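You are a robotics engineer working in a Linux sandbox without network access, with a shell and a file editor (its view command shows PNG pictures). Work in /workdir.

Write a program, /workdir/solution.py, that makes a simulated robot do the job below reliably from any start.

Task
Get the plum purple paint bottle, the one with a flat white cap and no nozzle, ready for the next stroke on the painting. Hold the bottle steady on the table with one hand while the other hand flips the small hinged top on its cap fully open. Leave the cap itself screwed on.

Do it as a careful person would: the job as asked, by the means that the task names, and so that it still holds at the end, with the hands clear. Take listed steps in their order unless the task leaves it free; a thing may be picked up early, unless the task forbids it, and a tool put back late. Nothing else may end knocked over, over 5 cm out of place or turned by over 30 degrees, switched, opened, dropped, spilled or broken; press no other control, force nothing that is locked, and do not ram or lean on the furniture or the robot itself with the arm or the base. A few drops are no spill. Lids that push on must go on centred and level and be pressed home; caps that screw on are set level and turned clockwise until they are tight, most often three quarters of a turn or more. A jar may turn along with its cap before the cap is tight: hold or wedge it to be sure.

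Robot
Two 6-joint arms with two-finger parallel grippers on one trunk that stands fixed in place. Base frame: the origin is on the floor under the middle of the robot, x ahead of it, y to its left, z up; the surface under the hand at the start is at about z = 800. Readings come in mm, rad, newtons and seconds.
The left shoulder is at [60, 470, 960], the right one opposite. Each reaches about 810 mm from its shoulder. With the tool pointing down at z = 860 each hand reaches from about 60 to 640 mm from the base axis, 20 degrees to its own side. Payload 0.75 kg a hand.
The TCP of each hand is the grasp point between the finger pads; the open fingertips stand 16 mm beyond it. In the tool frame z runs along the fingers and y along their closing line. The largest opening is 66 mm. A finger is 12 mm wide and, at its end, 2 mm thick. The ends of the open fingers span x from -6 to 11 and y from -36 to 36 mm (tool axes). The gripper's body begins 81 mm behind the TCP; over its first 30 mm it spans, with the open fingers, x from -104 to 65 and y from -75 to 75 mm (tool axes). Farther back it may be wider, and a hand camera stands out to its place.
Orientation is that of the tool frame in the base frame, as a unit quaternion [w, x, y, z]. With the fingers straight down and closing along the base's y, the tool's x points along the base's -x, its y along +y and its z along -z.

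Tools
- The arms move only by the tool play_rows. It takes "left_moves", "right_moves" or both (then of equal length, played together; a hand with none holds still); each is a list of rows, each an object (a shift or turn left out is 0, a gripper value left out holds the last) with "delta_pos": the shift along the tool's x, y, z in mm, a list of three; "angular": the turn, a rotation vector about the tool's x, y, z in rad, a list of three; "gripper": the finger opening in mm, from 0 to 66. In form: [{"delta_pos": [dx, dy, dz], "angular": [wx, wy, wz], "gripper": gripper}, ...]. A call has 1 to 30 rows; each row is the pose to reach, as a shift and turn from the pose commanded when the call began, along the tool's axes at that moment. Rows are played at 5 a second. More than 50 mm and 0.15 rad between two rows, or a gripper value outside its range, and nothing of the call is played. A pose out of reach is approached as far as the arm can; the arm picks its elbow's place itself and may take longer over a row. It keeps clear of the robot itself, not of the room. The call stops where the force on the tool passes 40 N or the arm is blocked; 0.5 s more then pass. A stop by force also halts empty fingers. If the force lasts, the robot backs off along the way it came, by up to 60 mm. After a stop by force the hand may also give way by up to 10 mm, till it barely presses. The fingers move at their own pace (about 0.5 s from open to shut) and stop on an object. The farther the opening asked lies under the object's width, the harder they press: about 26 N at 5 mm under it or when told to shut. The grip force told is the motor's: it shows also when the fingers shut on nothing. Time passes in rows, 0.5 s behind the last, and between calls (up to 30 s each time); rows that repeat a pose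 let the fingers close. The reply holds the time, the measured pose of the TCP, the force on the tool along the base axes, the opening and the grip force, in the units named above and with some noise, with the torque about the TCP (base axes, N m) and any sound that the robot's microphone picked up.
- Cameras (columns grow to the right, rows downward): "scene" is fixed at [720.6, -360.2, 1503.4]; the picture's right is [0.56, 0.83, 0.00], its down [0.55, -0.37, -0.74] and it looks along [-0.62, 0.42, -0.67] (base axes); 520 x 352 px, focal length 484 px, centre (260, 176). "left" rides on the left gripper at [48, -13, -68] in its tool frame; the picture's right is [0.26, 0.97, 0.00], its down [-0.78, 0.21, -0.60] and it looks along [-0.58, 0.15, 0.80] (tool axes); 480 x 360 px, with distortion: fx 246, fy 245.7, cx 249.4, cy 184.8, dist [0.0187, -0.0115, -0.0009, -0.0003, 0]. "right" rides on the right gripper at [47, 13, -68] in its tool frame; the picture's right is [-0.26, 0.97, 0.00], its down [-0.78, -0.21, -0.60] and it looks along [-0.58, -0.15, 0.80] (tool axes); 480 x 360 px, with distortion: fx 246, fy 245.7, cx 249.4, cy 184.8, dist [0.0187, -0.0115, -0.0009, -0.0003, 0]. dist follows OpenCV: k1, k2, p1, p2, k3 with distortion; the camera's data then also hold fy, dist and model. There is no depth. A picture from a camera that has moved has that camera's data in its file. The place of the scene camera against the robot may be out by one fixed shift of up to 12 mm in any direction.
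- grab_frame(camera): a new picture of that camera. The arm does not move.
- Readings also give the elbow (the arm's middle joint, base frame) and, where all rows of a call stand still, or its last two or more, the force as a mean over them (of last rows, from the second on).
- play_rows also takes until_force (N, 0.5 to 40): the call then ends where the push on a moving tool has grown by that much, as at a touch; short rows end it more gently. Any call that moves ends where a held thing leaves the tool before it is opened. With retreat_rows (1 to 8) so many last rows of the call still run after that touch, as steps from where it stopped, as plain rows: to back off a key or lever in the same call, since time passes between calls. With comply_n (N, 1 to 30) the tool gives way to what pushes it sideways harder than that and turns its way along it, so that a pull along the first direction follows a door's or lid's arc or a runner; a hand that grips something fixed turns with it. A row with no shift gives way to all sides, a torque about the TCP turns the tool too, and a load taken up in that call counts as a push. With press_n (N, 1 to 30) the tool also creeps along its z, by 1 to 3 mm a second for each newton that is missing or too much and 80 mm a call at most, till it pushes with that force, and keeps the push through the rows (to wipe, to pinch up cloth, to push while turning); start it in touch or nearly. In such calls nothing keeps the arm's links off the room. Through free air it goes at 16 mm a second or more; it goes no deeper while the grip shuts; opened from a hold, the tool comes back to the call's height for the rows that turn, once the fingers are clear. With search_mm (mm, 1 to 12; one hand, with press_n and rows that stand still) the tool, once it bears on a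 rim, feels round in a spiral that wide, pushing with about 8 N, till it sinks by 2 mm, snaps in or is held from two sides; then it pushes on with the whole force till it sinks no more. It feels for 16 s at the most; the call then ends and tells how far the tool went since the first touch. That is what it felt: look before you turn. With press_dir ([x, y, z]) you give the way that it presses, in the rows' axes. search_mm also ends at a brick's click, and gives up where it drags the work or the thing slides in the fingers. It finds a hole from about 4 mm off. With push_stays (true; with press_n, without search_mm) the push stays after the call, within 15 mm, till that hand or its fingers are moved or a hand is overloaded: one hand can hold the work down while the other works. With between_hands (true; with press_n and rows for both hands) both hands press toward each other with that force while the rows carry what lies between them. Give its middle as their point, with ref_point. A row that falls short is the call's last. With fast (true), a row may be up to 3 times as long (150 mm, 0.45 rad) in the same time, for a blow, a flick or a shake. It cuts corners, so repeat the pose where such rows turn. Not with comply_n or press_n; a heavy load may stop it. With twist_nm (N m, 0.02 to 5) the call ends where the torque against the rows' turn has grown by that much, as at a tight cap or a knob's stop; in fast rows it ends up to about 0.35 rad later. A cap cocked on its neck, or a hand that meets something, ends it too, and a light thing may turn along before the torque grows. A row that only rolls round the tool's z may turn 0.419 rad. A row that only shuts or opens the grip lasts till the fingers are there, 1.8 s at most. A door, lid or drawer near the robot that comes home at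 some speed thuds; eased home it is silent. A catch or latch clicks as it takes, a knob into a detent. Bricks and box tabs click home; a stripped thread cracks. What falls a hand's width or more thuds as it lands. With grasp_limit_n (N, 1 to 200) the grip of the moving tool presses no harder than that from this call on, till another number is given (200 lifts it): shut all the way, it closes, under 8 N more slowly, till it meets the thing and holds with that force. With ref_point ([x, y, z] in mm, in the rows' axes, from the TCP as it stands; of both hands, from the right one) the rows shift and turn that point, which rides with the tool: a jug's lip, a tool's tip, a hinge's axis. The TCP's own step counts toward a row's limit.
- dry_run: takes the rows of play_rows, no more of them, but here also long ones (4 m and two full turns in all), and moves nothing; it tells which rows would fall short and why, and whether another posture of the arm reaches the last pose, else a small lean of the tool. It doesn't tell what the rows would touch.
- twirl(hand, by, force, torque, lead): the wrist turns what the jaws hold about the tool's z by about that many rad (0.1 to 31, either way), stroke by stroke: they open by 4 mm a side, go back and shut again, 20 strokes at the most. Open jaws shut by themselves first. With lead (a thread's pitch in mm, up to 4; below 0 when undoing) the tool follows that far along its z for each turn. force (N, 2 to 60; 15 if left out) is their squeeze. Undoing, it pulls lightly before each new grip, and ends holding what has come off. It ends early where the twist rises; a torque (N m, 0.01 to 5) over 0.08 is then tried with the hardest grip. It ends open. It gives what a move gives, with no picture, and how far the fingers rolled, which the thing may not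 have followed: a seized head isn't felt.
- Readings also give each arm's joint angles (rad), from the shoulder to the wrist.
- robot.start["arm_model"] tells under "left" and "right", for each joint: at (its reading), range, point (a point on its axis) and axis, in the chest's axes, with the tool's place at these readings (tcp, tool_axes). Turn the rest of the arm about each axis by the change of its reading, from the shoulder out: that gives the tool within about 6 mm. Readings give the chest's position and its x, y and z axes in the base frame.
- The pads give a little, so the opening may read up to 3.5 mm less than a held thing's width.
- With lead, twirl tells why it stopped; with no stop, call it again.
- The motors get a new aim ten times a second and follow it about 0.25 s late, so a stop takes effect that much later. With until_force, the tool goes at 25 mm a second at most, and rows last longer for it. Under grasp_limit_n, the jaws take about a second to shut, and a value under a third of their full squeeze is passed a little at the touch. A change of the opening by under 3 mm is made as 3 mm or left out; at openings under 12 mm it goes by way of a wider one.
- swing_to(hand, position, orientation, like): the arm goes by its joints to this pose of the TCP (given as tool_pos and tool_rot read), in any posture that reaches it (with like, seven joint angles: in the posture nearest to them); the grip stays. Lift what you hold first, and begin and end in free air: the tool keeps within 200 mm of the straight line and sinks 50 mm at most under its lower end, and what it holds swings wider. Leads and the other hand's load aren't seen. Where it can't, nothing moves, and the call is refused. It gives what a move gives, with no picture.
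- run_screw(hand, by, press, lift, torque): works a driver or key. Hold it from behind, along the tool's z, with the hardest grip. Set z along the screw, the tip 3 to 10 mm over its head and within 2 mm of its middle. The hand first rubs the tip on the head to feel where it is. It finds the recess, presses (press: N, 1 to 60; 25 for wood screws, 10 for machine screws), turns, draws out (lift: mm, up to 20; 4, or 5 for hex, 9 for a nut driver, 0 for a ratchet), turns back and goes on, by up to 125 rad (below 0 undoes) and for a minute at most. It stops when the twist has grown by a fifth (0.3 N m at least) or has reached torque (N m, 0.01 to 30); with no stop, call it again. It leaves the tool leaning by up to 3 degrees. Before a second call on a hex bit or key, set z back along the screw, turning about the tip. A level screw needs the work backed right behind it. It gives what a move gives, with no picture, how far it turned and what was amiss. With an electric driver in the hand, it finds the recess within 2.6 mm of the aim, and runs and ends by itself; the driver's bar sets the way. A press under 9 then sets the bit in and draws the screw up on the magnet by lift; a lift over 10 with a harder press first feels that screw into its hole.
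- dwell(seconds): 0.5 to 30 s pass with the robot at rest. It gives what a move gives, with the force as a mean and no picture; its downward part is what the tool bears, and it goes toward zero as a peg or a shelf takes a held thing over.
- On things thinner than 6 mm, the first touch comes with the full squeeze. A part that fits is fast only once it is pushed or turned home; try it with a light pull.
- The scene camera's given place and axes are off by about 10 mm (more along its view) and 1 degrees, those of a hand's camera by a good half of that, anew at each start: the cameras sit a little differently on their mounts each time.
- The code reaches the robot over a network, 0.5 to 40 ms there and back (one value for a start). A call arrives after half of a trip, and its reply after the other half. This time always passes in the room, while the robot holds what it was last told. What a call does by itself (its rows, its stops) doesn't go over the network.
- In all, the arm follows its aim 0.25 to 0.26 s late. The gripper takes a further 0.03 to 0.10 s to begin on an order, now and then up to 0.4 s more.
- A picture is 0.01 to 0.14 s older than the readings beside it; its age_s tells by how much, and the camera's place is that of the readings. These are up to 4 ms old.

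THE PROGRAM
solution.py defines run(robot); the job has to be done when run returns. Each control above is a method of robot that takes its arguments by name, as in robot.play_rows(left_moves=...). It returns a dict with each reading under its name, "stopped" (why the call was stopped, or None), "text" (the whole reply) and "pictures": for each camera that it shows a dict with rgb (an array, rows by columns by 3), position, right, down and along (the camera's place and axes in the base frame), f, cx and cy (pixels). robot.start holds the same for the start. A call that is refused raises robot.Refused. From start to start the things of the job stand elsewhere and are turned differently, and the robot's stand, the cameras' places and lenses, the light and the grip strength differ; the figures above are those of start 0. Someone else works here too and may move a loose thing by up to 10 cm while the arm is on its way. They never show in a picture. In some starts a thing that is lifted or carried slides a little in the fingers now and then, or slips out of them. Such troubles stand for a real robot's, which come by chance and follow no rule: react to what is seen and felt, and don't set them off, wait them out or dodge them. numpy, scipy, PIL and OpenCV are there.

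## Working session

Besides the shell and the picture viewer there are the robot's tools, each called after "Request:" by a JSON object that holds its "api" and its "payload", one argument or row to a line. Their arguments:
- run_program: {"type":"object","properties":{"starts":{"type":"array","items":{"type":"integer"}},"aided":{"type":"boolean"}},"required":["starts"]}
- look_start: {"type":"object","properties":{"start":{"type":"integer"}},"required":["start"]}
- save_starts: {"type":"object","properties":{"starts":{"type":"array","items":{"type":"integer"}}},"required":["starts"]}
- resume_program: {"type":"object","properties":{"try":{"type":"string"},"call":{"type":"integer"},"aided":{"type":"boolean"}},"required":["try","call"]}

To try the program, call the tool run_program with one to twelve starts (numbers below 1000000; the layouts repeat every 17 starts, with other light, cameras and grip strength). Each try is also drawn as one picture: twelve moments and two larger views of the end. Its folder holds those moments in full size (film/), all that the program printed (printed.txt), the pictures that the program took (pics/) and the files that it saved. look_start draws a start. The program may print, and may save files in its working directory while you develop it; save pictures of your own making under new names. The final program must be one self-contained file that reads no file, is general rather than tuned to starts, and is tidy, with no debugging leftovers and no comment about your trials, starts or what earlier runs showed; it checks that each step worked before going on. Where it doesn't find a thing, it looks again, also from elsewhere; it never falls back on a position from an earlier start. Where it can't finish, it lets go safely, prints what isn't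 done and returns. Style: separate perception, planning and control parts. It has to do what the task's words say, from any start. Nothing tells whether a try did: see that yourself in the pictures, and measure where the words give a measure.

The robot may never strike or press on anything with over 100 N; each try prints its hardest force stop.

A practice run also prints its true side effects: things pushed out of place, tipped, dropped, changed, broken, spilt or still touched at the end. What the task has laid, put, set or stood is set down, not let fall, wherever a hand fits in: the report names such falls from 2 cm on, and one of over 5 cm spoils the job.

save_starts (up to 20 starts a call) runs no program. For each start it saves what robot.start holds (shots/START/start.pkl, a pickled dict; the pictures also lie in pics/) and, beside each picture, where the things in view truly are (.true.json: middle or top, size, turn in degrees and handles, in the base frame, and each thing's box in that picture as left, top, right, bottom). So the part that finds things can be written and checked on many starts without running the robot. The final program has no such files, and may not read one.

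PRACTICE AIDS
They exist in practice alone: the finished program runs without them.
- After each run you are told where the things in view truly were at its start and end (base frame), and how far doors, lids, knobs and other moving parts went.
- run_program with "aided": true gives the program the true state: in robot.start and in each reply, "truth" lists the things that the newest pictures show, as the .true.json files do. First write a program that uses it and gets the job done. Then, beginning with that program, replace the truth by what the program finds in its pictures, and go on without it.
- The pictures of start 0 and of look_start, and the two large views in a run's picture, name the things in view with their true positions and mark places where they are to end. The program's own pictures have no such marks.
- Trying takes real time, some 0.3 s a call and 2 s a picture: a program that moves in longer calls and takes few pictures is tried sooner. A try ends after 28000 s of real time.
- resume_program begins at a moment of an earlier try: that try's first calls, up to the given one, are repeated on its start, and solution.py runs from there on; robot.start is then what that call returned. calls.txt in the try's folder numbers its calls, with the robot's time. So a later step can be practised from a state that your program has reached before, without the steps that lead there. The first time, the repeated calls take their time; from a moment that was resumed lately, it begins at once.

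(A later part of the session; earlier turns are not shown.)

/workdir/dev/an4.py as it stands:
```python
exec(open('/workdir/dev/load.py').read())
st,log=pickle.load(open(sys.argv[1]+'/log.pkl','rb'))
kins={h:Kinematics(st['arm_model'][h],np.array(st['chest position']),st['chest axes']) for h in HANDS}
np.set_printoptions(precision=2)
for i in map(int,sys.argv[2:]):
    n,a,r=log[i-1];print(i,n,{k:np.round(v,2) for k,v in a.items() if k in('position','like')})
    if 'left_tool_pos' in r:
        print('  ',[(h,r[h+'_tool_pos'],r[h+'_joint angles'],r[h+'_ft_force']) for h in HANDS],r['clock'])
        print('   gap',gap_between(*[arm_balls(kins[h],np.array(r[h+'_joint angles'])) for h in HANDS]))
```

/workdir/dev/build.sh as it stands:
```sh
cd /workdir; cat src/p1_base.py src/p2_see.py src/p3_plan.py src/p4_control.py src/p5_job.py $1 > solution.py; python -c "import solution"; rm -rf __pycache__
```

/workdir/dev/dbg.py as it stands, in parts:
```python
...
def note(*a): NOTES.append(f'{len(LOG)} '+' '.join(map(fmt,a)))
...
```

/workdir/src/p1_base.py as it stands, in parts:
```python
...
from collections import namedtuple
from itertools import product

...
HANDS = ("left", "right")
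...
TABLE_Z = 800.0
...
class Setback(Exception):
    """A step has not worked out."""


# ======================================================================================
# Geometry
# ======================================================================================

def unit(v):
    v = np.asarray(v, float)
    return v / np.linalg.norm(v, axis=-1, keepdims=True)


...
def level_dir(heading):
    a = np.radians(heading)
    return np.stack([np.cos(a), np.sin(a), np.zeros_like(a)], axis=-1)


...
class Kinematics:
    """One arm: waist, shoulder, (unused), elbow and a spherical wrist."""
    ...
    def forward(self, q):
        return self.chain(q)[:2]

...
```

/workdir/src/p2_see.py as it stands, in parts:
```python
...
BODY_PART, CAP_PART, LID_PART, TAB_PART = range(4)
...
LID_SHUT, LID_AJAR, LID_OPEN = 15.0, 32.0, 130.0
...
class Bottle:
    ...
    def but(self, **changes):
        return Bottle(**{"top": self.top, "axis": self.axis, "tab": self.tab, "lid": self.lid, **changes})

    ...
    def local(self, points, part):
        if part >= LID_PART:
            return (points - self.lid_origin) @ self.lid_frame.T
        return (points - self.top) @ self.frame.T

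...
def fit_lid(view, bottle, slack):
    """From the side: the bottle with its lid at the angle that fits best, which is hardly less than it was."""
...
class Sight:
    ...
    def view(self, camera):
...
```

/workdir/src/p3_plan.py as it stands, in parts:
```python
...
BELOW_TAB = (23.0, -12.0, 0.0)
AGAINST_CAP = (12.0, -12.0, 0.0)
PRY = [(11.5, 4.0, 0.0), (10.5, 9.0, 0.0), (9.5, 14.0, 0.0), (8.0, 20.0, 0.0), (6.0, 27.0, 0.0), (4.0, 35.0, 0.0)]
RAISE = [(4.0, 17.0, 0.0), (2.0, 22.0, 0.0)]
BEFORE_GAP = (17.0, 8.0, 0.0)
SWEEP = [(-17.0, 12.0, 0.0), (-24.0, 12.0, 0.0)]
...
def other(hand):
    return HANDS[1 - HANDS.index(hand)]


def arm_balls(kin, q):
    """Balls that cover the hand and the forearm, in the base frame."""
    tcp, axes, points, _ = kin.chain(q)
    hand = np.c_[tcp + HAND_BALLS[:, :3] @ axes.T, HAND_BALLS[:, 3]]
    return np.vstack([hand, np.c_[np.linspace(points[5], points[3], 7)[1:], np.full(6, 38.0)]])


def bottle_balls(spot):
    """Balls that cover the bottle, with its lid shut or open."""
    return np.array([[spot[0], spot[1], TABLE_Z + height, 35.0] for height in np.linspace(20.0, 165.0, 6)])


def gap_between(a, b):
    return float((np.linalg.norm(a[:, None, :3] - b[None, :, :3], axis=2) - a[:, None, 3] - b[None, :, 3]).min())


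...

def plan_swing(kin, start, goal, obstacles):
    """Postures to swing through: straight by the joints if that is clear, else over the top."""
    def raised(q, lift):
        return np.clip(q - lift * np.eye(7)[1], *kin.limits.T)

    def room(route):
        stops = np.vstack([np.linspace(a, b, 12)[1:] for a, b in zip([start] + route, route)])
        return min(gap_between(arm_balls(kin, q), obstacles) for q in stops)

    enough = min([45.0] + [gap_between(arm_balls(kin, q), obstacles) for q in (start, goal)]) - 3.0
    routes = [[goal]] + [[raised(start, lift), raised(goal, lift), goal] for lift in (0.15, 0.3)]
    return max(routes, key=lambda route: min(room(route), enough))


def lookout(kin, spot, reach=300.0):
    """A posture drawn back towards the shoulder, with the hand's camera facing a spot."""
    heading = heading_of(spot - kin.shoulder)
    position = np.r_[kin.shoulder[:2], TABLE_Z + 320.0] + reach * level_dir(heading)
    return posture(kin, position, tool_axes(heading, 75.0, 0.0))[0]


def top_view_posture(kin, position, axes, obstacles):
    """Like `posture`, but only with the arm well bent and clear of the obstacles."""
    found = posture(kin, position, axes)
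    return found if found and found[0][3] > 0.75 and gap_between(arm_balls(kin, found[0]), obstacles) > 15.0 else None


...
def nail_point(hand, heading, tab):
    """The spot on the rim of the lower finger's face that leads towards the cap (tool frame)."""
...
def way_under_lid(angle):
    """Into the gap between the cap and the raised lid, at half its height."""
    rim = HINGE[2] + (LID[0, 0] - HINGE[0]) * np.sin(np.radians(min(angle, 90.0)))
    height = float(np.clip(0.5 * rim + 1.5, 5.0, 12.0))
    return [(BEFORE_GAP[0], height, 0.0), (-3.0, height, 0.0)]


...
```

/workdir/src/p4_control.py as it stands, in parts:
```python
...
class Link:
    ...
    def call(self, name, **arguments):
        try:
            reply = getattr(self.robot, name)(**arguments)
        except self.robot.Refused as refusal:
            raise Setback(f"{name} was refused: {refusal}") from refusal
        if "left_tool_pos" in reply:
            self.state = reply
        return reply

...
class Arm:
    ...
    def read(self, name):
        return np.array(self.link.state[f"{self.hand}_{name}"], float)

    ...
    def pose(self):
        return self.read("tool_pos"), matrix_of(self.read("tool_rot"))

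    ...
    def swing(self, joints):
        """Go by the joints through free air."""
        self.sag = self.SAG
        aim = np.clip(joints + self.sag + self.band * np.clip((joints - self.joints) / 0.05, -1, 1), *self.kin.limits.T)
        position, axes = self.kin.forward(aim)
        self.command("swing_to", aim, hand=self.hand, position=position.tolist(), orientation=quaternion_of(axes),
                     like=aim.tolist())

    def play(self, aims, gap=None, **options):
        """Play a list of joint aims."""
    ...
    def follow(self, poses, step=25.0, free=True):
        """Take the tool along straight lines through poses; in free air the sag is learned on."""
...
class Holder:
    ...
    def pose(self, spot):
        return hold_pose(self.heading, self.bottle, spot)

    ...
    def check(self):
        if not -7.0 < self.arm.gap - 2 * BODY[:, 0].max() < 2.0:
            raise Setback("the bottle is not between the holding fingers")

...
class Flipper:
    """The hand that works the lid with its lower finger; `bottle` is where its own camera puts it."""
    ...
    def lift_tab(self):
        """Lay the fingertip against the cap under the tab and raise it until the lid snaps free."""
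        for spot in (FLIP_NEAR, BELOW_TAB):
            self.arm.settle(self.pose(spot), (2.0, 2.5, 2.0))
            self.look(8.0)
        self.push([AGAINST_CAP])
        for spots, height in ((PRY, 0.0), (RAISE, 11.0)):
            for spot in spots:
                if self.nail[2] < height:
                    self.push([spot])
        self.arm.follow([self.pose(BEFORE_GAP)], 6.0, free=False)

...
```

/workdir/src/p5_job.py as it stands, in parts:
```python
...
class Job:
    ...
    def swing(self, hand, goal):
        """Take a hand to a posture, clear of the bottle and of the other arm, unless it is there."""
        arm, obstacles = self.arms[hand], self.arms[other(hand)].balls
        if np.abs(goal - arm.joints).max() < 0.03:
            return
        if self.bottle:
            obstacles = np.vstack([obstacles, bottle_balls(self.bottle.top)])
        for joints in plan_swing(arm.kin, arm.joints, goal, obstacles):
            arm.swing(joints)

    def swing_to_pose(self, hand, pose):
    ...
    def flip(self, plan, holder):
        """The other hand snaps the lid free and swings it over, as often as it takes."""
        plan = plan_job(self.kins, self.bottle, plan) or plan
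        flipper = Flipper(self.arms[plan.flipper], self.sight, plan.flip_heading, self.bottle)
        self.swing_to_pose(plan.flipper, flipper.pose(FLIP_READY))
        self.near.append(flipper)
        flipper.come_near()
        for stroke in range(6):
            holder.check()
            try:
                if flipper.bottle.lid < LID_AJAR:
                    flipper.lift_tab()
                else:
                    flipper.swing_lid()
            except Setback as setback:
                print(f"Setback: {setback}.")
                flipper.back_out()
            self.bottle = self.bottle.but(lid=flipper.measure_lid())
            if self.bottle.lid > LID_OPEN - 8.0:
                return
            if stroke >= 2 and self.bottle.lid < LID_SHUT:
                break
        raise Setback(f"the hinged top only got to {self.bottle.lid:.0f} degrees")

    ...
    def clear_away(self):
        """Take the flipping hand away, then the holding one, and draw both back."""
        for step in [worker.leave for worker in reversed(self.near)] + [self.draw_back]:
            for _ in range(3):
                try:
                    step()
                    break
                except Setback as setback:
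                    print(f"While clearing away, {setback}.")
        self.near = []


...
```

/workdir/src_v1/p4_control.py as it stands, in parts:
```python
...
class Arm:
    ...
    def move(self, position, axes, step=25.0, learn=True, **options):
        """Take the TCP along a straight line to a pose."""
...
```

Request:
{"api": "run_program", "payload": {
  "starts": [5,16,18,26,11,12,13,7],
  "aided": true
}}

```text
start 5: the program ran to its end; ended at 91 s after 71 calls; force stops 0; side effects: none; picture: runs/012_start5/film.png
truly, at the start (base frame, mm): plum paint bottle middle [459.0, 74.0, 880.0], turned -23.0 degrees; plum flip top middle [459.0, 74.0, 967.0], turned to -0.0 degrees (shut 0.0, open 130.0); plum bottle cap middle [459.0, 74.0, 956.0], turned -23.0 degrees; sky blue cup lid middle [631.0, 384.0, 894.0], turned -90.0 degrees
truly, at the end (base frame, mm): plum paint bottle middle [459.0, 76.0, 880.0], turned -23.0 degrees; plum flip top middle [470.0, 102.0, 975.0], turned to 130.0 degrees (shut 0.0, open 130.0); plum bottle cap middle [459.0, 76.0, 956.0], turned -23.0 degrees
truly, parts that move: plum flip top turns from 0 (shut) to 130 (open) degrees: -0 at the start, -0 to 130 on the way, 130 at the end; teal nozzle tip turns from 0 (shut) to 130 (open) degrees: -0 at the start, -0 to -0 on the way, -0 at the end
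Done: the hinged top stands open at about 128 degrees.

start 16: the program ran to its end; ended at 89 s after 67 calls; force stops 0; side effects: none; picture: runs/012_start16/film.png
truly, at the start (base frame, mm): plum paint bottle middle [428.0, -26.0, 880.0], turned -19.0 degrees; plum flip top middle [428.0, -26.0, 967.0], turned to -0.0 degrees (shut 0.0, open 130.0); plum bottle cap middle [428.0, -26.0, 956.0], turned -19.0 degrees
truly, at the end (base frame, mm): plum paint bottle middle [439.0, -28.0, 880.0], turned -19.0 degrees; plum flip top middle [448.0, -2.0, 975.0], turned to 130.0 degrees (shut 0.0, open 130.0); plum bottle cap middle [439.0, -28.0, 956.0], turned -19.0 degrees; sky blue cup lid middle [581.0, 384.0, 894.0], turned -90.0 degrees
truly, parts that move: plum flip top turns from 0 (shut) to 130 (open) degrees: -0 at the start, -0 to 130 on the way, 130 at the end
Done: the hinged top stands open at about 132 degrees.

start 18: the program ran to its end; ended at 102 s after 76 calls; force stops 0; side effects: none; picture: runs/012_start18/film.png
truly, at the start (base frame, mm): plum paint bottle middle [529.0, -114.0, 880.0], turned 122.0 degrees; plum flip top middle [529.0, -114.0, 967.0], turned to -0.0 degrees (shut 0.0, open 130.0); plum bottle cap middle [529.0, -114.0, 956.0], turned 122.0 degrees
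truly, at the end (base frame, mm): plum paint bottle middle [529.0, -109.0, 880.0], turned 121.0 degrees; plum flip top middle [505.0, -123.0, 975.0], turned to 130.0 degrees (shut 0.0, open 130.0); plum bottle cap middle [529.0, -109.0, 956.0], turned 121.0 degrees; sky blue cup lid middle [631.0, 284.0, 894.0], turned -90.0 degrees
truly, parts that move: plum flip top turns from 0 (shut) to 130 (open) degrees: -0 at the start, -0 to 130 on the way, 130 at the end
Done: the hinged top stands open at about 131 degrees.

start 26: the program ran to its end; ended at 75 s after 56 calls; force stops 0; side effects: none; picture: runs/012_start26/film.png
truly, at the start (base frame, mm): plum paint bottle middle [561.0, 20.0, 880.0], turned -129.0 degrees; plum flip top middle [561.0, 20.0, 967.0], turned to -0.0 degrees (shut 0.0, open 130.0); plum bottle cap middle [561.0, 20.0, 956.0], turned -129.0 degrees
truly, at the end (base frame, mm): plum paint bottle middle [564.0, 19.0, 880.0], turned -130.0 degrees; plum flip top middle [585.0, 2.0, 975.0], turned to 130.0 degrees (shut 0.0, open 130.0); plum bottle cap middle [564.0, 19.0, 956.0], turned -130.0 degrees
truly, parts that move: plum flip top turns from 0 (shut) to 130 (open) degrees: -0 at the start, -0 to 130 on the way, 130 at the end; teal nozzle tip turns from 0 (shut) to 130 (open) degrees: -0 at the start, -0 to -0 on the way, -0 at the end; mint flip top turns from 0 (shut) to 130 (open) degrees: -0 at the start, -0 to -0 on the way, -0 at the end
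Done: the hinged top stands open at about 127 degrees.

start 11: the program ran to its end; ended at 80 s after 58 calls; force stops 0; side effects: none; picture: runs/012_start11/film.png
truly, at the start (base frame, mm): plum paint bottle middle [326.0, -19.0, 880.0], turned -12.0 degrees; plum flip top middle [326.0, -19.0, 967.0], turned to -0.0 degrees (shut 0.0, open 130.0); plum bottle cap middle [326.0, -19.0, 956.0], turned -12.0 degrees
truly, at the end (base frame, mm): plum paint bottle middle [326.0, -21.0, 880.0], turned -13.0 degrees; plum flip top middle [332.0, 6.0, 975.0], turned to 130.0 degrees (shut 0.0, open 130.0); plum bottle cap middle [326.0, -21.0, 956.0], turned -13.0 degrees; sky blue cup lid middle [581.0, 384.0, 894.0], turned -90.0 degrees
truly, parts that move: plum flip top turns from 0 (shut) to 130 (open) degrees: -0 at the start, -0 to 130 on the way, 130 at the end
Done: the hinged top stands open at about 129 degrees.

start 12: the program ran to its end; ended at 76 s after 59 calls; force stops 0; side effects: none; picture: runs/012_start12/film.png
truly, at the start (base frame, mm): plum paint bottle middle [438.0, 38.0, 880.0], turned -122.0 degrees; plum flip top middle [438.0, 38.0, 967.0], turned to -0.0 degrees (shut 0.0, open 130.0); plum bottle cap middle [438.0, 38.0, 956.0], turned -122.0 degrees; sky blue cup lid middle [631.0, 334.0, 894.0], turned -90.0 degrees
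truly, at the end (base frame, mm): plum paint bottle middle [440.0, 37.0, 880.0], turned -122.0 degrees; plum flip top middle [463.0, 23.0, 975.0], turned to 130.0 degrees (shut 0.0, open 130.0); plum bottle cap middle [440.0, 37.0, 956.0], turned -122.0 degrees
truly, parts that move: plum flip top turns from 0 (shut) to 130 (open) degrees: -0 at the start, -0 to 130 on the way, 130 at the end
Done: the hinged top stands open at about 130 degrees.

start 13: the program ran to its end; ended at 82 s after 64 calls; force stops 0; side effects: none; picture: runs/012_start13/film.png
truly, at the start (base frame, mm): plum paint bottle middle [414.0, -93.0, 880.0], turned 118.0 degrees; plum flip top middle [414.0, -93.0, 967.0], turned to -0.0 degrees (shut 0.0, open 130.0); plum bottle cap middle [414.0, -93.0, 956.0], turned 118.0 degrees
truly, at the end (base frame, mm): plum paint bottle middle [413.0, -94.0, 880.0], turned 117.0 degrees; plum flip top middle [388.0, -106.0, 975.0], turned to 130.0 degrees (shut 0.0, open 130.0); plum bottle cap middle [413.0, -94.0, 956.0], turned 117.0 degrees
truly, parts that move: plum flip top turns from 0 (shut) to 130 (open) degrees: -0 at the start, -0 to 130 on the way, 130 at the end
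Done: the hinged top stands open at about 129 degrees.

start 7: the program ran to its end; ended at 75 s after 58 calls; force stops 0; side effects: none; picture: runs/012_start7/film.png
truly, at the start (base frame, mm): plum paint bottle middle [510.0, 17.0, 880.0], turned 114.0 degrees; plum flip top middle [510.0, 17.0, 967.0], turned to -0.0 degrees (shut 0.0, open 130.0); plum bottle cap middle [510.0, 17.0, 956.0], turned 114.0 degrees
truly, at the end (base frame, mm): plum paint bottle middle [511.0, 16.0, 880.0], turned 112.0 degrees; plum flip top middle [485.0, 6.0, 975.0], turned to 130.0 degrees (shut 0.0, open 130.0); plum bottle cap middle [511.0, 16.0, 956.0], turned 112.0 degrees
truly, parts that move: plum flip top turns from 0 (shut) to 130 (open) degrees: -0 at the start, -0 to 130 on the way, 130 at the end; teal nozzle tip turns from 0 (shut) to 130 (open) degrees: -0 at the start, -0 to -0 on the way, -0 at the end
Done: the hinged top stands open at about 131 degrees.
```

```bash
cd /workdir && python dev/sum.py 'runs/012*'
```

```text
012_start5 r sk-7 grip2 capmove4 tilt1 end130 tabs -112/0.16 -116/0.42 -116/0.55 |L 12,-12 12,-2 10,6 4,17 <25 .94> |L 12,-11 13,-8 10,6 4,18 <51 .82> |S <114 .94> <127 .96> <128 .78>
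012_start7 l sk-60 grip1 capmove1 tilt0 end130 tabs 24/0.38 26/0.41 24/0.47 |L 16,-11 14,1 5,19 <56 .97> |S <118 .87> <131 .92> <131 .74>
012_start11 r sk-2 grip1 capmove1 tilt1 end130 tabs -102/0.29 -102/0.35 -100/0.54 |L 12,-12 11,-9 11,-8 6,12 <40 .66> |S <127 .60> <129 .77>
012_start12 l sk27 grip0 capmove2 tilt0 end130 tabs 148/0.29 148/0.35 148/0.54 |L 12,-12 12,-5 9,6 3,15 <53 .89> |S <117 .87> <123 .91> <130 .97> <130 .75>
012_start13 l sk-49 grip1 capmove1 tilt0 end130 tabs 26/0.25 30/0.04 28/0.07 |L 17,-14 12,3 4,14 <48 .86> |S <117 .78> <122 .73> <128 .74> <129 .76>
012_start16 r sk1 grip3 capmove6 tilt5 end130 tabs -110/0.34 -110/0.34 -110/0.50 |L 14,-12 13,-8 12,-6 10,14 <30 .54> |L 13,-10 13,-10 13,-6 12,-5 11,-4 5,24 <52 .78> |S <124 .85> <132 .75>
012_start18 l sk-76 grip0 capmove6 tilt4 end130 tabs 32/0.25 |L 16,-16 15,-21 13,-11 13,-9 13,-5 7,22 <57 .38> <31 .83> |L 16,-18 16,-7 8,8 4,12 <46 .75> |S <129 .00> <131 .87>
012_start26 l sk22 grip0 capmove2 tilt0 end130 tabs 138/0.56 140/0.48 140/0.52 |L 12,-12 12,-8 10,4 4,18 <48 .78> |S <122 .94> <127 .98> <127 .79>
```

```bash
cd /workdir && python - <<'E'
def rep(f,a,b):
    s=open(f).read();assert s.count(a)==1,(f,a,s.count(a));open(f,'w').write(s.replace(a,b))
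f='src/p3_plan.py'
rep(f,'AGAINST_CAP = (12.0, -12.0, 0.0)','AGAINST_CAP = (14.0, -11.0, 0.0)')
rep(f,'PRY = [(11.5, 4.0, 0.0), (10.5, 9.0, 0.0), (9.5, 14.0, 0.0), (8.0, 20.0, 0.0), (6.0, 27.0, 0.0), (4.0, 35.0, 0.0)]',
 'PRY = [(14.0, 1.0, 0.0), (11.5, 6.0, 0.0), (9.5, 11.0, 0.0), (7.5, 17.0, 0.0), (6.0, 24.0, 0.0), (4.0, 32.0, 0.0)]')
E
cat > dev/dbg2.py <<'E'
_push=Flipper.push
def _p(self,spots,free=False):
    _push(self,spots,free)
    if self.bottle.lid<LID_AJAR and 'truth' in self.arm.link.robot.start:
        b=fit_lid(self.sight.view(self.arm.hand),self.bottle,4.0);p,R=self.arm.pose
        note('   SEEN nail',b.but(tab=self.bottle.tab).local(p+R@nail_point(self.arm.hand,self.heading,self.bottle.tab),CAP_PART))
Flipper.push=_p
E
sh dev/build.sh "dev/dbg.py dev/dbg2.py"
cat > dev/pry.py <<'E'
import glob,re,sys,numpy as np
for d in sorted(sum([glob.glob(p) for p in sys.argv[1:]],[]),key=lambda d:(d[:8],int(d.split('start')[1]))):
    L=open(d+'/notes.txt').read().split('\n');on=False;o=[];c0=None
    for l in L:
        if 'lift_tab' in l: on=True;o+=['\n  L']
        if 'swing_lid' in l: on=False
        if not on: continue
        if 'TRUE' in l and 'None' not in l:
            t=np.array(re.findall(r'-?\d+\.?\d*',l.split('TRUE lid')[1]),float);c0=t[6:9] if c0 is None else c0;last='lid%.0f d%.0f t%.0f'%(t[0],np.linalg.norm(t[6:9]-c0),t[5])
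        if ' push ' in l: v=np.array(re.findall(r'\[([^\]]*)\]',l)[0].split(),float);w=l.split('(')[1].split();o+=['| c%.0f,%.0f r%.1f,%.0f'%(float(w[0]),float(w[1]),v[0],v[2])]
        if 'SEEN' in l: v=np.array(re.findall(r'\[([^\]]*)\]',l)[0].split(),float);o+=['s%.1f,%.1f'%(v[0],v[2]),last]
    print(d[5:],' '.join(o))
E
```

```text
(no output)
```

Request:
{"api": "run_program", "payload": {
  "starts": [5,16,18,26,11,1,13,0],
  "aided": true
}}

```text
start 5: the program ran to its end; ended at 96 s after 80 calls; force stops 0; side effects: none; picture: runs/013_start5/film.png
truly, at the start (base frame, mm): plum paint bottle middle [459.0, 74.0, 880.0], turned -23.0 degrees; plum flip top middle [459.0, 74.0, 967.0], turned to -0.0 degrees (shut 0.0, open 130.0); plum bottle cap middle [459.0, 74.0, 956.0], turned -23.0 degrees; sky blue cup lid middle [631.0, 384.0, 894.0], turned -90.0 degrees
truly, at the end (base frame, mm): plum paint bottle middle [458.0, 73.0, 880.0], turned -23.0 degrees; plum flip top middle [469.0, 98.0, 975.0], turned to 130.0 degrees (shut 0.0, open 130.0); plum bottle cap middle [458.0, 73.0, 956.0], turned -23.0 degrees
truly, parts that move: plum flip top turns from 0 (shut) to 130 (open) degrees: -0 at the start, -0 to 130 on the way, 130 at the end; teal nozzle tip turns from 0 (shut) to 130 (open) degrees: -0 at the start, -0 to -0 on the way, -0 at the end
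Done: the hinged top stands open at about 128 degrees.

start 16: the program ran to its end; ended at 110 s after 85 calls; force stops 0; side effects: none; picture: runs/013_start16/film.png
truly, at the start (base frame, mm): plum paint bottle middle [428.0, -26.0, 880.0], turned -19.0 degrees; plum flip top middle [428.0, -26.0, 967.0], turned to -0.0 degrees (shut 0.0, open 130.0); plum bottle cap middle [428.0, -26.0, 956.0], turned -19.0 degrees
truly, at the end (base frame, mm): plum paint bottle middle [434.0, -23.0, 880.0], turned -18.0 degrees; plum flip top middle [442.0, 3.0, 975.0], turned to 130.0 degrees (shut 0.0, open 130.0); plum bottle cap middle [434.0, -23.0, 956.0], turned -18.0 degrees; sky blue cup lid middle [581.0, 384.0, 894.0], turned -90.0 degrees
truly, parts that move: plum flip top turns from 0 (shut) to 130 (open) degrees: -0 at the start, -0 to 130 on the way, 130 at the end
Setback: swing_to was refused: it found no way there; nothing moved.
Done: the hinged top stands open at about 131 degrees.

start 18: the program ran to its end; ended at 87 s after 69 calls; force stops 0; side effects: none; picture: runs/013_start18/film.png
truly, at the start (base frame, mm): plum paint bottle middle [529.0, -114.0, 880.0], turned 122.0 degrees; plum flip top middle [529.0, -114.0, 967.0], turned to -0.0 degrees (shut 0.0, open 130.0); plum bottle cap middle [529.0, -114.0, 956.0], turned 122.0 degrees
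truly, at the end (base frame, mm): plum paint bottle middle [528.0, -115.0, 880.0], turned 121.0 degrees; plum flip top middle [505.0, -129.0, 975.0], turned to 130.0 degrees (shut 0.0, open 130.0); plum bottle cap middle [528.0, -115.0, 956.0], turned 121.0 degrees; sky blue cup lid middle [631.0, 284.0, 894.0], turned -90.0 degrees
truly, parts that move: plum flip top turns from 0 (shut) to 130 (open) degrees: -0 at the start, -0 to 130 on the way, 130 at the end
Done: the hinged top stands open at about 132 degrees.

start 26: the program ran to its end; ended at 77 s after 62 calls; force stops 0; side effects: none; picture: runs/013_start26/film.png
truly, at the start (base frame, mm): plum paint bottle middle [561.0, 20.0, 880.0], turned -129.0 degrees; plum flip top middle [561.0, 20.0, 967.0], turned to -0.0 degrees (shut 0.0, open 130.0); plum bottle cap middle [561.0, 20.0, 956.0], turned -129.0 degrees
truly, at the end (base frame, mm): plum paint bottle middle [563.0, 20.0, 880.0], turned -129.0 degrees; plum flip top middle [584.0, 2.0, 975.0], turned to 130.0 degrees (shut 0.0, open 130.0); plum bottle cap middle [563.0, 20.0, 956.0], turned -129.0 degrees
truly, parts that move: plum flip top turns from 0 (shut) to 130 (open) degrees: -0 at the start, -0 to 130 on the way, 130 at the end; teal nozzle tip turns from 0 (shut) to 130 (open) degrees: -0 at the start, -0 to -0 on the way, -0 at the end; mint flip top turns from 0 (shut) to 130 (open) degrees: -0 at the start, -0 to -0 on the way, -0 at the end
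Done: the hinged top stands open at about 128 degrees.

start 11: the program ran to its end; ended at 84 s after 66 calls; force stops 0; side effects: none; picture: runs/013_start11/film.png
truly, at the start (base frame, mm): plum paint bottle middle [326.0, -19.0, 880.0], turned -12.0 degrees; plum flip top middle [326.0, -19.0, 967.0], turned to -0.0 degrees (shut 0.0, open 130.0); plum bottle cap middle [326.0, -19.0, 956.0], turned -12.0 degrees
truly, at the end (base frame, mm): plum paint bottle middle [326.0, -19.0, 880.0], turned -13.0 degrees; plum flip top middle [332.0, 8.0, 975.0], turned to 130.0 degrees (shut 0.0, open 130.0); plum bottle cap middle [326.0, -19.0, 956.0], turned -13.0 degrees; sky blue cup lid middle [581.0, 384.0, 894.0], turned -90.0 degrees
truly, parts that move: plum flip top turns from 0 (shut) to 130 (open) degrees: -0 at the start, -0 to 130 on the way, 130 at the end
Done: the hinged top stands open at about 122 degrees.

start 1: the program ran to its end; ended at 90 s after 72 calls; force stops 0; side effects: none; picture: runs/013_start1/film.png
truly, at the start (base frame, mm): plum paint bottle middle [529.0, -114.0, 880.0], turned 122.0 degrees; plum flip top middle [529.0, -114.0, 967.0], turned to -0.0 degrees (shut 0.0, open 130.0); plum bottle cap middle [529.0, -114.0, 956.0], turned 122.0 degrees
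truly, at the end (base frame, mm): plum paint bottle middle [530.0, -113.0, 880.0], turned 122.0 degrees; plum flip top middle [507.0, -128.0, 975.0], turned to 130.0 degrees (shut 0.0, open 130.0); plum bottle cap middle [530.0, -113.0, 956.0], turned 122.0 degrees; sky blue cup lid middle [631.0, 284.0, 894.0], turned -90.0 degrees
truly, parts that move: plum flip top turns from 0 (shut) to 130 (open) degrees: -0 at the start, -0 to 130 on the way, 130 at the end
Done: the hinged top stands open at about 131 degrees.

start 13: the program ran to its end; ended at 82 s after 66 calls; force stops 0; side effects: none; picture: runs/013_start13/film.png
truly, at the start (base frame, mm): plum paint bottle middle [414.0, -93.0, 880.0], turned 118.0 degrees; plum flip top middle [414.0, -93.0, 967.0], turned to -0.0 degrees (shut 0.0, open 130.0); plum bottle cap middle [414.0, -93.0, 956.0], turned 118.0 degrees
truly, at the end (base frame, mm): plum paint bottle middle [414.0, -94.0, 880.0], turned 117.0 degrees; plum flip top middle [389.0, -106.0, 975.0], turned to 130.0 degrees (shut 0.0, open 130.0); plum bottle cap middle [414.0, -94.0, 956.0], turned 117.0 degrees
truly, parts that move: plum flip top turns from 0 (shut) to 130 (open) degrees: -0 at the start, -0 to 130 on the way, 130 at the end
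Done: the hinged top stands open at about 130 degrees.

start 0: the program ran to its end; ended at 75 s after 62 calls; force stops 0; side effects: none; picture: runs/013_start0/film.png
truly, at the start (base frame, mm): plum paint bottle middle [435.0, -69.0, 880.0], turned -51.0 degrees; plum flip top middle [435.0, -69.0, 967.0], turned to -0.0 degrees (shut 0.0, open 130.0); plum bottle cap middle [435.0, -69.0, 956.0], turned -51.0 degrees
truly, at the end (base frame, mm): plum paint bottle middle [434.0, -70.0, 880.0], turned -51.0 degrees; plum flip top middle [455.0, -52.0, 975.0], turned to 130.0 degrees (shut 0.0, open 130.0); plum bottle cap middle [434.0, -70.0, 956.0], turned -51.0 degrees; sky blue cup lid middle [631.0, 284.0, 894.0], turned -90.0 degrees
truly, parts that move: plum flip top turns from 0 (shut) to 130 (open) degrees: -0 at the start, -0 to 130 on the way, 130 at the end
Done: the hinged top stands open at about 128 degrees.
```

```bash
cd /workdir && python dev/pry.py 'runs/013*'; python dev/sum.py 'runs/013*' | cut -c1-110
```

```text
013_start0 
  L | c14,-11 r14.2,-11 s13.9,-11.4 lid-0 d2 t0 | c14,1 r14.6,-5 s14.3,-6.3 lid2 d2 t0 | c12,6 r11.1,2 s10.3,1.0 lid17 d0 t0 | c4,17 r3.4,12 s2.6,11.5 lid45 d0 t0
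013_start1 
  L | c14,-11 r15.6,-18 s15.5,-17.1 lid-0 d1 t0 | c14,1 r14.7,-0 s15.5,-4.3 lid10 d1 t0 | c12,6 r11.4,4 s12.8,4.2 lid22 d1 t0 | c4,17 r5.0,9 s6.1,8.6 lid36 d1 t0 | c2,22 r2.0,22 s3.8,20.9 lid53 d1 t0
013_start5 
  L | c14,-11 r14.3,-12 s14.4,-13.5 lid-0 d2 t0 | c14,1 r15.7,-4 s16.4,-5.2 lid-0 d1 t0 | c12,6 r14.2,-1 s14.4,-2.3 lid4 d1 t0 | c10,11 r10.4,8 s12.3,7.0 lid21 d2 t0 | c4,17 r4.6,17 s7.9,18.3 lid42 d2 t0 
  L | c14,-11 r14.5,-11 s14.8,-11.2 lid26 d0 t0 | c14,1 r14.5,-2 s16.9,-1.3 lid26 d0 t0 | c12,6 r13.0,4 s15.0,4.1 lid26 d0 t0 | c4,17 r4.9,17 s7.7,19.7 lid42 d0 t0
013_start11 
  L | c14,-11 r13.5,-11 s15.8,-10.6 lid-0 d2 t1 | c14,1 r12.1,-3 s14.0,-3.1 lid8 d2 t1 | c12,6 r9.1,3 s10.4,3.9 lid21 d1 t0 | c4,17 r2.1,14 s3.2,15.7 lid50 d1 t0
013_start13 
  L | c14,-11 r17.5,-12 s16.0,-12.4 lid-0 d1 t0 | c14,1 r15.7,-1 s16.1,-1.8 lid13 d1 t0 | c12,6 r12.4,2 s12.8,1.9 lid20 d1 t0 | c4,17 r5.6,15 s7.2,16.4 lid47 d1 t0
013_start16 
  L | c14,-11 r14.5,-12 s16.3,-11.9 lid-0 d2 t1 | c14,1 r14.2,-8 s15.6,-8.8 lid-0 d2 t1 | c12,6 r11.1,2 s13.6,-1.5 lid15 d2 t1 | c4,17 r2.8,15 s0.6,11.8 lid49 d2 t0
013_start18 
  L | c14,-11 r16.2,-15 s16.9,-15.6 lid-0 d1 t0 | c14,1 r15.9,-9 s16.9,-10.3 lid-0 d1 t0 | c12,6 r15.4,-4 s17.0,-5.8 lid1 d1 t0 | c10,11 r10.1,9 s12.3,6.8 lid29 d2 t0 | c4,17 r3.5,15 s5.3,14.3 lid46 d2 t0
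013_start26 
  L | c14,-11 r13.8,-10 s15.8,-9.7 lid-0 d2 t0 | c14,1 r13.9,-6 s16.6,-4.1 lid4 d2 t0 | c12,6 r11.2,3 s12.4,4.5 lid23 d2 t0 | c4,17 r3.9,17 s5.1,19.2 lid47 d2 t0
013_start0 r sk-18 grip2 capmove2 tilt0 end130 tabs -144/0.30 -142/0.16 -142/0.40 |L 14,-11 <-2 .95> 15,-5 <-1
013_start1 l sk-71 grip1 capmove1 tilt0 end130 tabs 34/0.32 |L 16,-18 <0 .88> 15,-0 <2 .88> 11,4 <22 .93> 5,9 
013_start5 r sk-7 grip1 capmove1 tilt0 end130 tabs -112/0.17 -116/0.42 -114/0.46 |L 14,-12 <-2 .00> 16,-4 <1 .
013_start11 r sk8 grip0 capmove2 tilt1 end130 tabs -104/0.29 -102/0.38 -102/0.56 |L 14,-11 <2 .71> 12,-3 <9 .4
013_start13 l sk-49 grip0 capmove1 tilt0 end130 tabs 26/0.28 30/0.06 28/0.04 |L 18,-12 <-1 .98> 16,-1 <9 .95> 
013_start16 r sk1 grip5 capmove2 tilt1 end130 tabs -110/0.29 -110/0.35 -110/0.52 -110/0.30 -110/0.36 -110/0.51
013_start18 l sk-76 grip0 capmove1 tilt0 end130 tabs 32/0.24 |L 16,-15 <-0 .95> 16,-9 <-1 .93> 15,-4 <-0 .97> 
013_start26 l sk22 grip0 capmove2 tilt0 end130 tabs 138/0.57 138/0.49 140/0.56 |L 14,-10 <0 .92> 14,-6 <6 .93>
```

```bash
cd /workdir && grep -v "from_above\|TRUE" runs/013_start16/notes.txt | cut -c1-170 | sed -n '12,50p'; python dev/an4.py runs/013_start16 7 8 9 23 24 25 ; grep -n "swing" runs/013_start16/calls.txt | cut -c1-300 | head -12
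```

```text
5 fit_bottle B([442.7 -26.5 948.8] ax[0.5 3.7] tab None lid 0 c0.47 b0.99 l0.18) 0.5s
5 fit_bottle B([440.8 -28.5 950.8] ax[0.2 3.4] tab None lid 0 c0.50 b0.98 l0.21) 0.5s
5 fit_bottle B([685.3 300.2 982.3] ax[5.5 5.1] tab None lid 0 c0.67 b0.16 l0.79) 0.5s
5 search [440.8 -42.  970. ] 4.9s
5 == Job survey t 6.10
6 swing r [ 447.2  -34.3 1035.1] err [-0.6 -0.1 -1.7] F (-12.20 -12.30 -3.10) gap 65.90 0.00 lag [ -3  -4   0 -12   4 -10   2] 0.0s
7 fit_bottle B([428.3 -29.5 963.6] ax[-0.   1.4] tab None lid 0 c0.90 b1.00 l0.88) 0.5s
7 find_tab (-110.00 0.29) 0.0s
7 plan_job (right 70.10 -43.58) 0.1s
7 == Job hold t 14.00
8 swing l [ 305.1   87.  1020.4] err [-0.  -0.8  0.4] F (3.10 -0.80 7.00) gap 65.90 0.00 lag [  2  -1   0   7 -13 -12  10] 0.0s
9 swing r [ 435.9  -21.8 1055.3] err [ 0.9 -0.3 -6.5] F (-1.30 -3.20 -7.50) gap 65.90 0.10 lag [  3 -32   0 -16   1   4  -3] 0.0s
9 == Job watch t 18.50
10 fit_bottle B([428.3 -30.2 964.3] ax[-0.2  1.8] tab None lid 0 c0.89 b1.00 l0.89) 0.4s
10 find_tab (-110.00 0.35) 0.0s
10 == Holder come_near t 
11 follow l [333.9  60.7 895.9] err [-0.2  0.5  0.9] F (-5.80 8.90 6.60) gap 65.90 0.10 lag [  0   7   0 -15  -2 -19   5] 0.0s
13 gauge_friction [15.4  7.1] [-18.8  -5. ] 0.0s
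14 fit_bottle B([440.9 -30.7 973.1] ax[0.9 1.8] tab -110 lid 0 c0.95 b0.63 l0.95) 0.7s
15 follow l [391.   11.6 899.7] err [-1.7 -0.2  1.6] F (-8.40 10.70 4.30) gap 65.90 0.10 lag [ -4   1   0 -16  -3  -4   2] 0.0s
16 fit_bottle B([434.1 -25.7 970.2] ax[-0.7  3.2] tab -110 lid 0 c1.00 b0.78 l1.00) 0.5s
16 == Holder take_hold t 
17 follow l [413.2  -8.4 894.1] err [-0.   0.8 -1.2] F (-9.60 11.90 5.50) gap 65.90 0.00 lag [ -2  -4   0 -20   3   7  -9] 0.0s
18 fit_bottle B([435.2 -25.4 970.8] ax[1.9 2.1] tab -110 lid 0 c0.98 b0.80 l0.98) 0.5s
19 follow l [432.8 -28.8 894.7] err [ 0.1 -0.6 -0.6] F (-9.70 13.30 4.90) gap 65.90 0.00 lag [ -5  -4   0 -15  -5   0   0] 0.0s
20 fit_bottle B([435.6 -26.5 971.4] ax[2.4 1.7] tab -110 lid 0 c0.91 b0.89 l0.90) 0.5s
21 grip l [434.2 -29.  894.3] err None F (-7.50 9.00 3.10) gap 51.80 19.10 lag [ -2  -7   0 -10  -2  -4  -2] 0.0s
22 bear_down l [434.3 -29.3 894.2] err None F (-3.90 4.10 5.20) gap 51.80 19.40 lag [ -3  -3   0  -3 -13   1  12] 0.0s
22 == Job watch t 31.50
23 fit_bottle B([430.8 -28.8 964.5] ax[-0.1  2.1] tab None lid 0 c0.88 b0.92 l0.88) 0.4s
23 find_tab (-110.00 0.52) 0.0s
23 == Job flip t 31.50
23 plan_job (right 69.95 -43.58) 0.0s
23 REFUSED swing_to was refused: it found no way there; nothing moved
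23 == Job clear_away t 31.50
23 == Holder leave t 
24 grip l [433.6 -29.4 891.7] err None F (0.40 0.70 5.60) gap 65.90 0.00 lag [-3 -6  0 -4 -4  2  0] 0.0s
25 follow l [380.   20.6 889.6] err [ 0.6 -1.6 -2.1] F (9.10 -11.80 -9.20) gap 65.90 0.00 lag [  3 -43   0   5   1  -7   3] 0.0s
26 follow l [ 313.3   84.6 1027.8] err [-0.4  0.9  2.8] F (-0.60 0.70 -10.10) gap 65.90 0.10 lag [  4 -33   0 -13  14  -1 -14] 0.0s
7 grab_frame {}
8 swing_to {'position': array([ 304.6 ,   87.92, 1020.93]), 'like': array([ 1.17, -0.07,  0.  ,  2.33,  0.81, -0.56, -0.62])}
   [('left', [305.1, 87.0, 1020.4], [1.171, -0.066, 0.0, 2.323, 0.827, -0.552, -0.63], [3.1, -0.8, 7.0]), ('right', [448.0, -33.8, 1035.6], [0.843, 0.321, 0.0, 1.396, 0.002, 0.677, 2.875], [-9.1, -9.3, -1.3])] 17.7
   gap 112.20572169464427
9 swing_to {'position': array([ 433.66,  -21.76, 1080.33]), 'like': array([0.88, 0.29, 0.  , 1.31, 0.  , 0.76, 2.88])}
   [('left', [304.5, 87.7, 1019.4], [1.171, -0.066, 0.0, 2.328, 0.819, -0.555, -0.62], [2.5, -1.2, 7.1]), ('right', [435.9, -21.8, 1055.3], [0.873, 0.321, 0.0, 1.325, 0.0, 0.756, 2.882], [-1.3, -3.2, -7.5])] 18.5
   gap 105.56922049686534
23 grab_frame {}
24 play_rows {}
   [('left', [433.6, -29.4, 891.7], [1.004, 0.651, 0.0, 1.735, 0.435, -0.586, -0.267], [0.4, 0.7, 5.6]), ('right', [435.3, -20.8, 1060.7], [0.874, 0.318, 0.0, 1.316, -0.002, 0.761, 2.883], [2.0, 1.6, -3.2])] 33.5
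   gap 26.1944058280574
25 play_rows {}
   [('left', [380.0, 20.6, 889.6], [1.051, 0.511, 0.0, 2.047, 0.408, -0.754, -0.195], [9.1, -11.8, -9.2]), ('right', [435.2, -20.7, 1061.0], [0.876, 0.318, 0.0, 1.316, -0.002, 0.761, 2.883], [3.6, 1.4, -1.8])] 35.5
   gap 80.19561848944048
1:1 4.6 s swing_to
2:2 6.1 s swing_to
6:6 14.0 s swing_to
8:8 17.7 s swing_to
9:9 18.5 s swing_to
27:27 40.8 s swing_to
28:28 43.6 s swing_to
32:32 50.8 s swing_to
34:34 54.5 s swing_to
35:35 55.4 s swing_to
50:50 71.2 s swing_to
83:83 107.2 s swing_to
```

```bash
cd /workdir && cat > dev/an5.py <<'E'
exec(open('/workdir/dev/load.py').read())
for d in sorted(sum([glob.glob(p) for p in sys.argv[1:]],[])):
    st,log=pickle.load(open(d+'/log.pkl','rb'));state=st
    kins={h:Kinematics(st['arm_model'][h],np.array(st['chest position']),st['chest axes']) for h in HANDS};o=[]
    for i,(n,a,r) in enumerate(log,1):
        if n=='swing_to':
            h=a['hand'];q0=np.array(state[h+'_joint angles']);q1=np.array(a['like']);ob=arm_balls(kins[other(h)],np.array(state[other(h)+'_joint angles']))
            Q=np.linspace(q0,q1,25);P=np.array([kins[h].forward(q)[0] for q in Q]);g=min(gap_between(arm_balls(kins[h],q),ob) for q in Q)
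            u=unit(P[-1]-P[0]);dev=np.linalg.norm((P-P[0])-np.outer((P-P[0])@u,u),axis=1).max();sink=min(P[0,2],P[-1,2])-P[:,2].min()
            if g<60 or dev>100 or sink>10: o.append('#%d g%.0f dev%.0f sink%.0f dq%.1f t%.1f'%(i,g,dev,sink,np.abs(q1-q0).max(),r['clock']-state['clock']))
        if 'left_tool_pos' in r: state=r
    print(d[5:],' | '.join(o))
E
python dev/an5.py 'runs/013*' 'runs/012*'; python dev/an4.py runs/013_start16 48 50
```

```text
012_start11 #9 g69 dev136 sink0 dq2.6 t3.6 | #27 g21 dev89 sink0 dq1.4 t3.0 | #57 g100 dev125 sink0 dq2.6 t3.6 | #58 g263 dev132 sink0 dq2.6 t3.2
012_start12 #26 g29 dev45 sink0 dq1.2 t2.6
012_start13 #9 g256 dev61 sink51 dq5.1 t4.4 | #29 g26 dev3 sink0 dq0.2 t1.6 | #30 g89 dev37 sink29 dq3.0 t2.9
012_start16 #25 g25 dev89 sink0 dq1.4 t2.9 | #67 g288 dev107 sink0 dq2.6 t3.0
012_start18 #9 g313 dev60 sink47 dq4.9 t4.3 | #29 g16 dev3 sink0 dq0.2 t1.9
012_start26 #24 g23 dev3 sink0 dq0.2 t1.5 | #25 g79 dev38 sink17 dq3.4 t3.2 | #56 g213 dev107 sink0 dq1.8 t2.6
012_start5 #27 g23 dev3 sink0 dq0.2 t1.6 | #28 g81 dev35 sink19 dq3.3 t3.2
012_start7 #1 g50 dev9 sink0 dq1.0 t5.0 | #28 g7 dev33 sink28 dq3.0 t3.6
013_start0 #27 g25 dev48 sink0 dq1.2 t2.6
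013_start1 #9 g314 dev59 sink46 dq4.9 t4.3 | #31 g17 dev3 sink0 dq0.2 t1.8 | #32 g107 dev27 sink13 dq2.8 t2.8
013_start11 #25 g19 dev58 sink0 dq1.2 t2.6
013_start13 #9 g257 dev61 sink51 dq5.1 t4.4 | #28 g26 dev3 sink0 dq0.2 t1.5 | #29 g88 dev36 sink28 dq3.0 t2.9
013_start16 #50 g23 dev89 sink0 dq1.4 t2.9 | #84 g300 dev106 sink0 dq2.6 t3.1
013_start18 #9 g313 dev59 sink47 dq4.9 t4.3 | #29 g17 dev3 sink0 dq0.2 t1.8
013_start26 #24 g21 dev3 sink0 dq0.2 t1.4 | #25 g78 dev39 sink18 dq3.4 t3.1 | #62 g212 dev109 sink0 dq1.8 t2.7
013_start5 #26 g25 dev3 sink0 dq0.2 t1.5 | #27 g82 dev36 sink18 dq3.3 t3.2
48 play_rows {}
   [('left', [435.9, -26.8, 895.2], [0.997, 0.642, 0.0, 1.74, 0.431, -0.583, -0.255], [-5.0, 7.6, 8.5]), ('right', [437.3, -20.4, 1058.4], [0.874, 0.326, 0.0, 1.307, -0.005, 0.764, 2.883], [5.3, 6.2, -3.5])] 68.3
   gap 22.887999163732147
50 swing_to {'position': array([ 403.05, -104.6 , 1064.19]), 'like': array([ 0.58,  0.04,  0.  ,  2.06, -1.22, -0.66,  2.52])}
   [('left', [436.1, -27.1, 895.1], [0.997, 0.642, 0.0, 1.738, 0.429, -0.585, -0.253], [-5.2, 6.6, 7.9]), ('right', [406.0, -102.5, 1046.6], [0.586, 0.073, 0.0, 2.058, -1.222, -0.656, 2.531], [11.5, 9.8, -3.7])] 71.2
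   gap 88.43442876465471
```

```bash
cd /workdir && python - <<'E'
def rep(f,a,b):
    s=open(f).read();assert s.count(a)==1,(f,a,s.count(a));open(f,'w').write(s.replace(a,b))
rep('src/p1_base.py','''    """A step has not worked out."""
''','''    """A step has not worked out."""


class Refusal(Setback):
    """The robot would not begin a move."""
''')
f='src/p3_plan.py'
rep(f,'RAISE = [(4.0, 17.0, 0.0), (2.0, 22.0, 0.0)]\nBEFORE_GAP = (17.0, 8.0, 0.0)','RAISE = [(3.0, 16.0, 0.0), (0.0, 20.0, 0.0)]\nOFF_TAB = [(17.0, 17.0, 0.0), (19.0, 9.0, 0.0)]')
rep(f,'(BEFORE_GAP[0], height, 0.0)','(OFF_TAB[-1][0], height, 0.0)')
s=open(f).read();a=s.index('def bottle_balls');b=s.index('def gap_between')
s=s[:a]+'''def bottle_balls(spot, held):
    """Balls that cover the bottle with its lid and, while it is loose, the places round it."""
    balls = [[spot[0], spot[1], TABLE_Z + height, 35.0] for height in np.linspace(20.0, 165.0, 6)]
    if not held:
        ring = spot[:2] + 75.0 * level_dir(np.arange(0.0, 360.0, 45.0))[:, :2]
        balls += [[x, y, TABLE_Z + 125.0, 45.0] for x, y in ring]
    return np.array(balls)


'''+s[b:]
a=s.index('def plan_swing');b=s.index('def lookout')
s=s[:a]+'''def plan_swings(kin, start, goal, obstacles):
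    """Routes of postures, the best first: straight by the joints if that is clear, else over the top."""
    def raised(q, lift):
        return np.clip(q - lift * np.eye(7)[1], *kin.limits.T)

    def room(route):
        stops = np.vstack([np.linspace(a, b, 16)[1:] for a, b in zip([start] + route, route)])
        return min(gap_between(arm_balls(kin, q), obstacles) for q in stops)

    enough = min([45.0] + [gap_between(arm_balls(kin, q), obstacles) for q in (start, goal)]) - 3.0
    routes = [[goal]] + [[raised(start, lift), raised(goal, lift), goal] for lift in (0.15, 0.3, 0.45)]
    rated = sorted(((min(room(route), enough), route) for route in routes), key=lambda pair: -pair[0])
    return [route for rating, route in rated if rating >= min(rated[0][0], 15.0)]


'''+s[b:]
s=s.replace("obstacles) > 15.0 else None","obstacles) > 28.0 else None")
open(f,'w').write(s)
f='src/p4_control.py'
rep(f,'raise Setback(f"{name} was refused','raise Refusal(f"{name} was refused')
rep(f,'''        self.arm.follow([self.pose(BEFORE_GAP)], 6.0, free=False)''','''        self.arm.follow([self.pose(spot) for spot in OFF_TAB], 6.0, free=False)''')
rep(f,'''        self.sag = self.SAG
        aim = np.clip(joints + self.sag + self.band''','''        aim = np.clip(joints + self.SAG + self.band''')
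rep(f,'''                     like=aim.tolist())
''','''                     like=aim.tolist())
        self.sag = self.SAG
''')
f='src/p5_job.py'
rep(f,'''bottle_balls(self.bottle.top)])
        for joints in plan_swing(arm.kin, arm.joints, goal, obstacles):
            arm.swing(joints)
''','''bottle_balls(self.bottle.top, held=bool(self.near))])
        for rank in range(4):
            routes = plan_swings(arm.kin, arm.joints, goal, obstacles)
            with suppress(Refusal):
                for joints in routes[min(rank, len(routes) - 1)]:
                    arm.swing(joints)
                return
        raise Setback(f"the {hand} arm found no way through")
''')
rep(f,'''        for stroke in range(6):
            holder.check()
''','''        for stroke in range(6):
            holder.check()
            before = flipper.bottle.lid
''')
rep(f,'''            if self.bottle.lid > LID_OPEN - 8.0:
                return
''','''            if self.bottle.lid > LID_OPEN - 6.0 or min(before, self.bottle.lid) > LID_OPEN - 15.0:
                return
''')
rep(f,'''        for step in [worker.leave for worker in reversed(self.near)] + [self.draw_back]:
''','''        steps, self.near = [worker.leave for worker in reversed(self.near)] + [self.draw_back], []
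        for step in steps:
''')
rep(f,'''                    print(f"While clearing away, {setback}.")
        self.near = []
''','''                    print(f"While clearing away, {setback}.")
''')
rep('src/p1_base.py','from itertools','from contextlib import suppress\nfrom itertools')
E
sh dev/build.sh dev/dbg.py; python dev/map.py | cut -c1-9,30- | tr '\n' '|'
```

```text
 230 -220   15    0| 230 -150    0    0| 230  -80    0    0| 230    0    0    0| 230   80    0    0| 300 -220   30    0| 300 -150    0    0| 300  -80    0    0| 300    0    0    0| 300   80    0    0| 400 -220   80    0| 400 -150   15    0| 400  -80    0    0| 400    0    0    0| 400   80    0    0| 500 -220  120    0| 500 -150   80    0| 500  -80   15    0| 500    0    0    0| 500   80    0   15| 580 -220 none    0| 580 -150  120    0| 580  -80   80    0| 580    0   15   15| 580   80    0   80| 660 -220 none    0| 660 -150 none    0| 660  -80  120   15| 660    0   80   80| 660   80   15  120|
```

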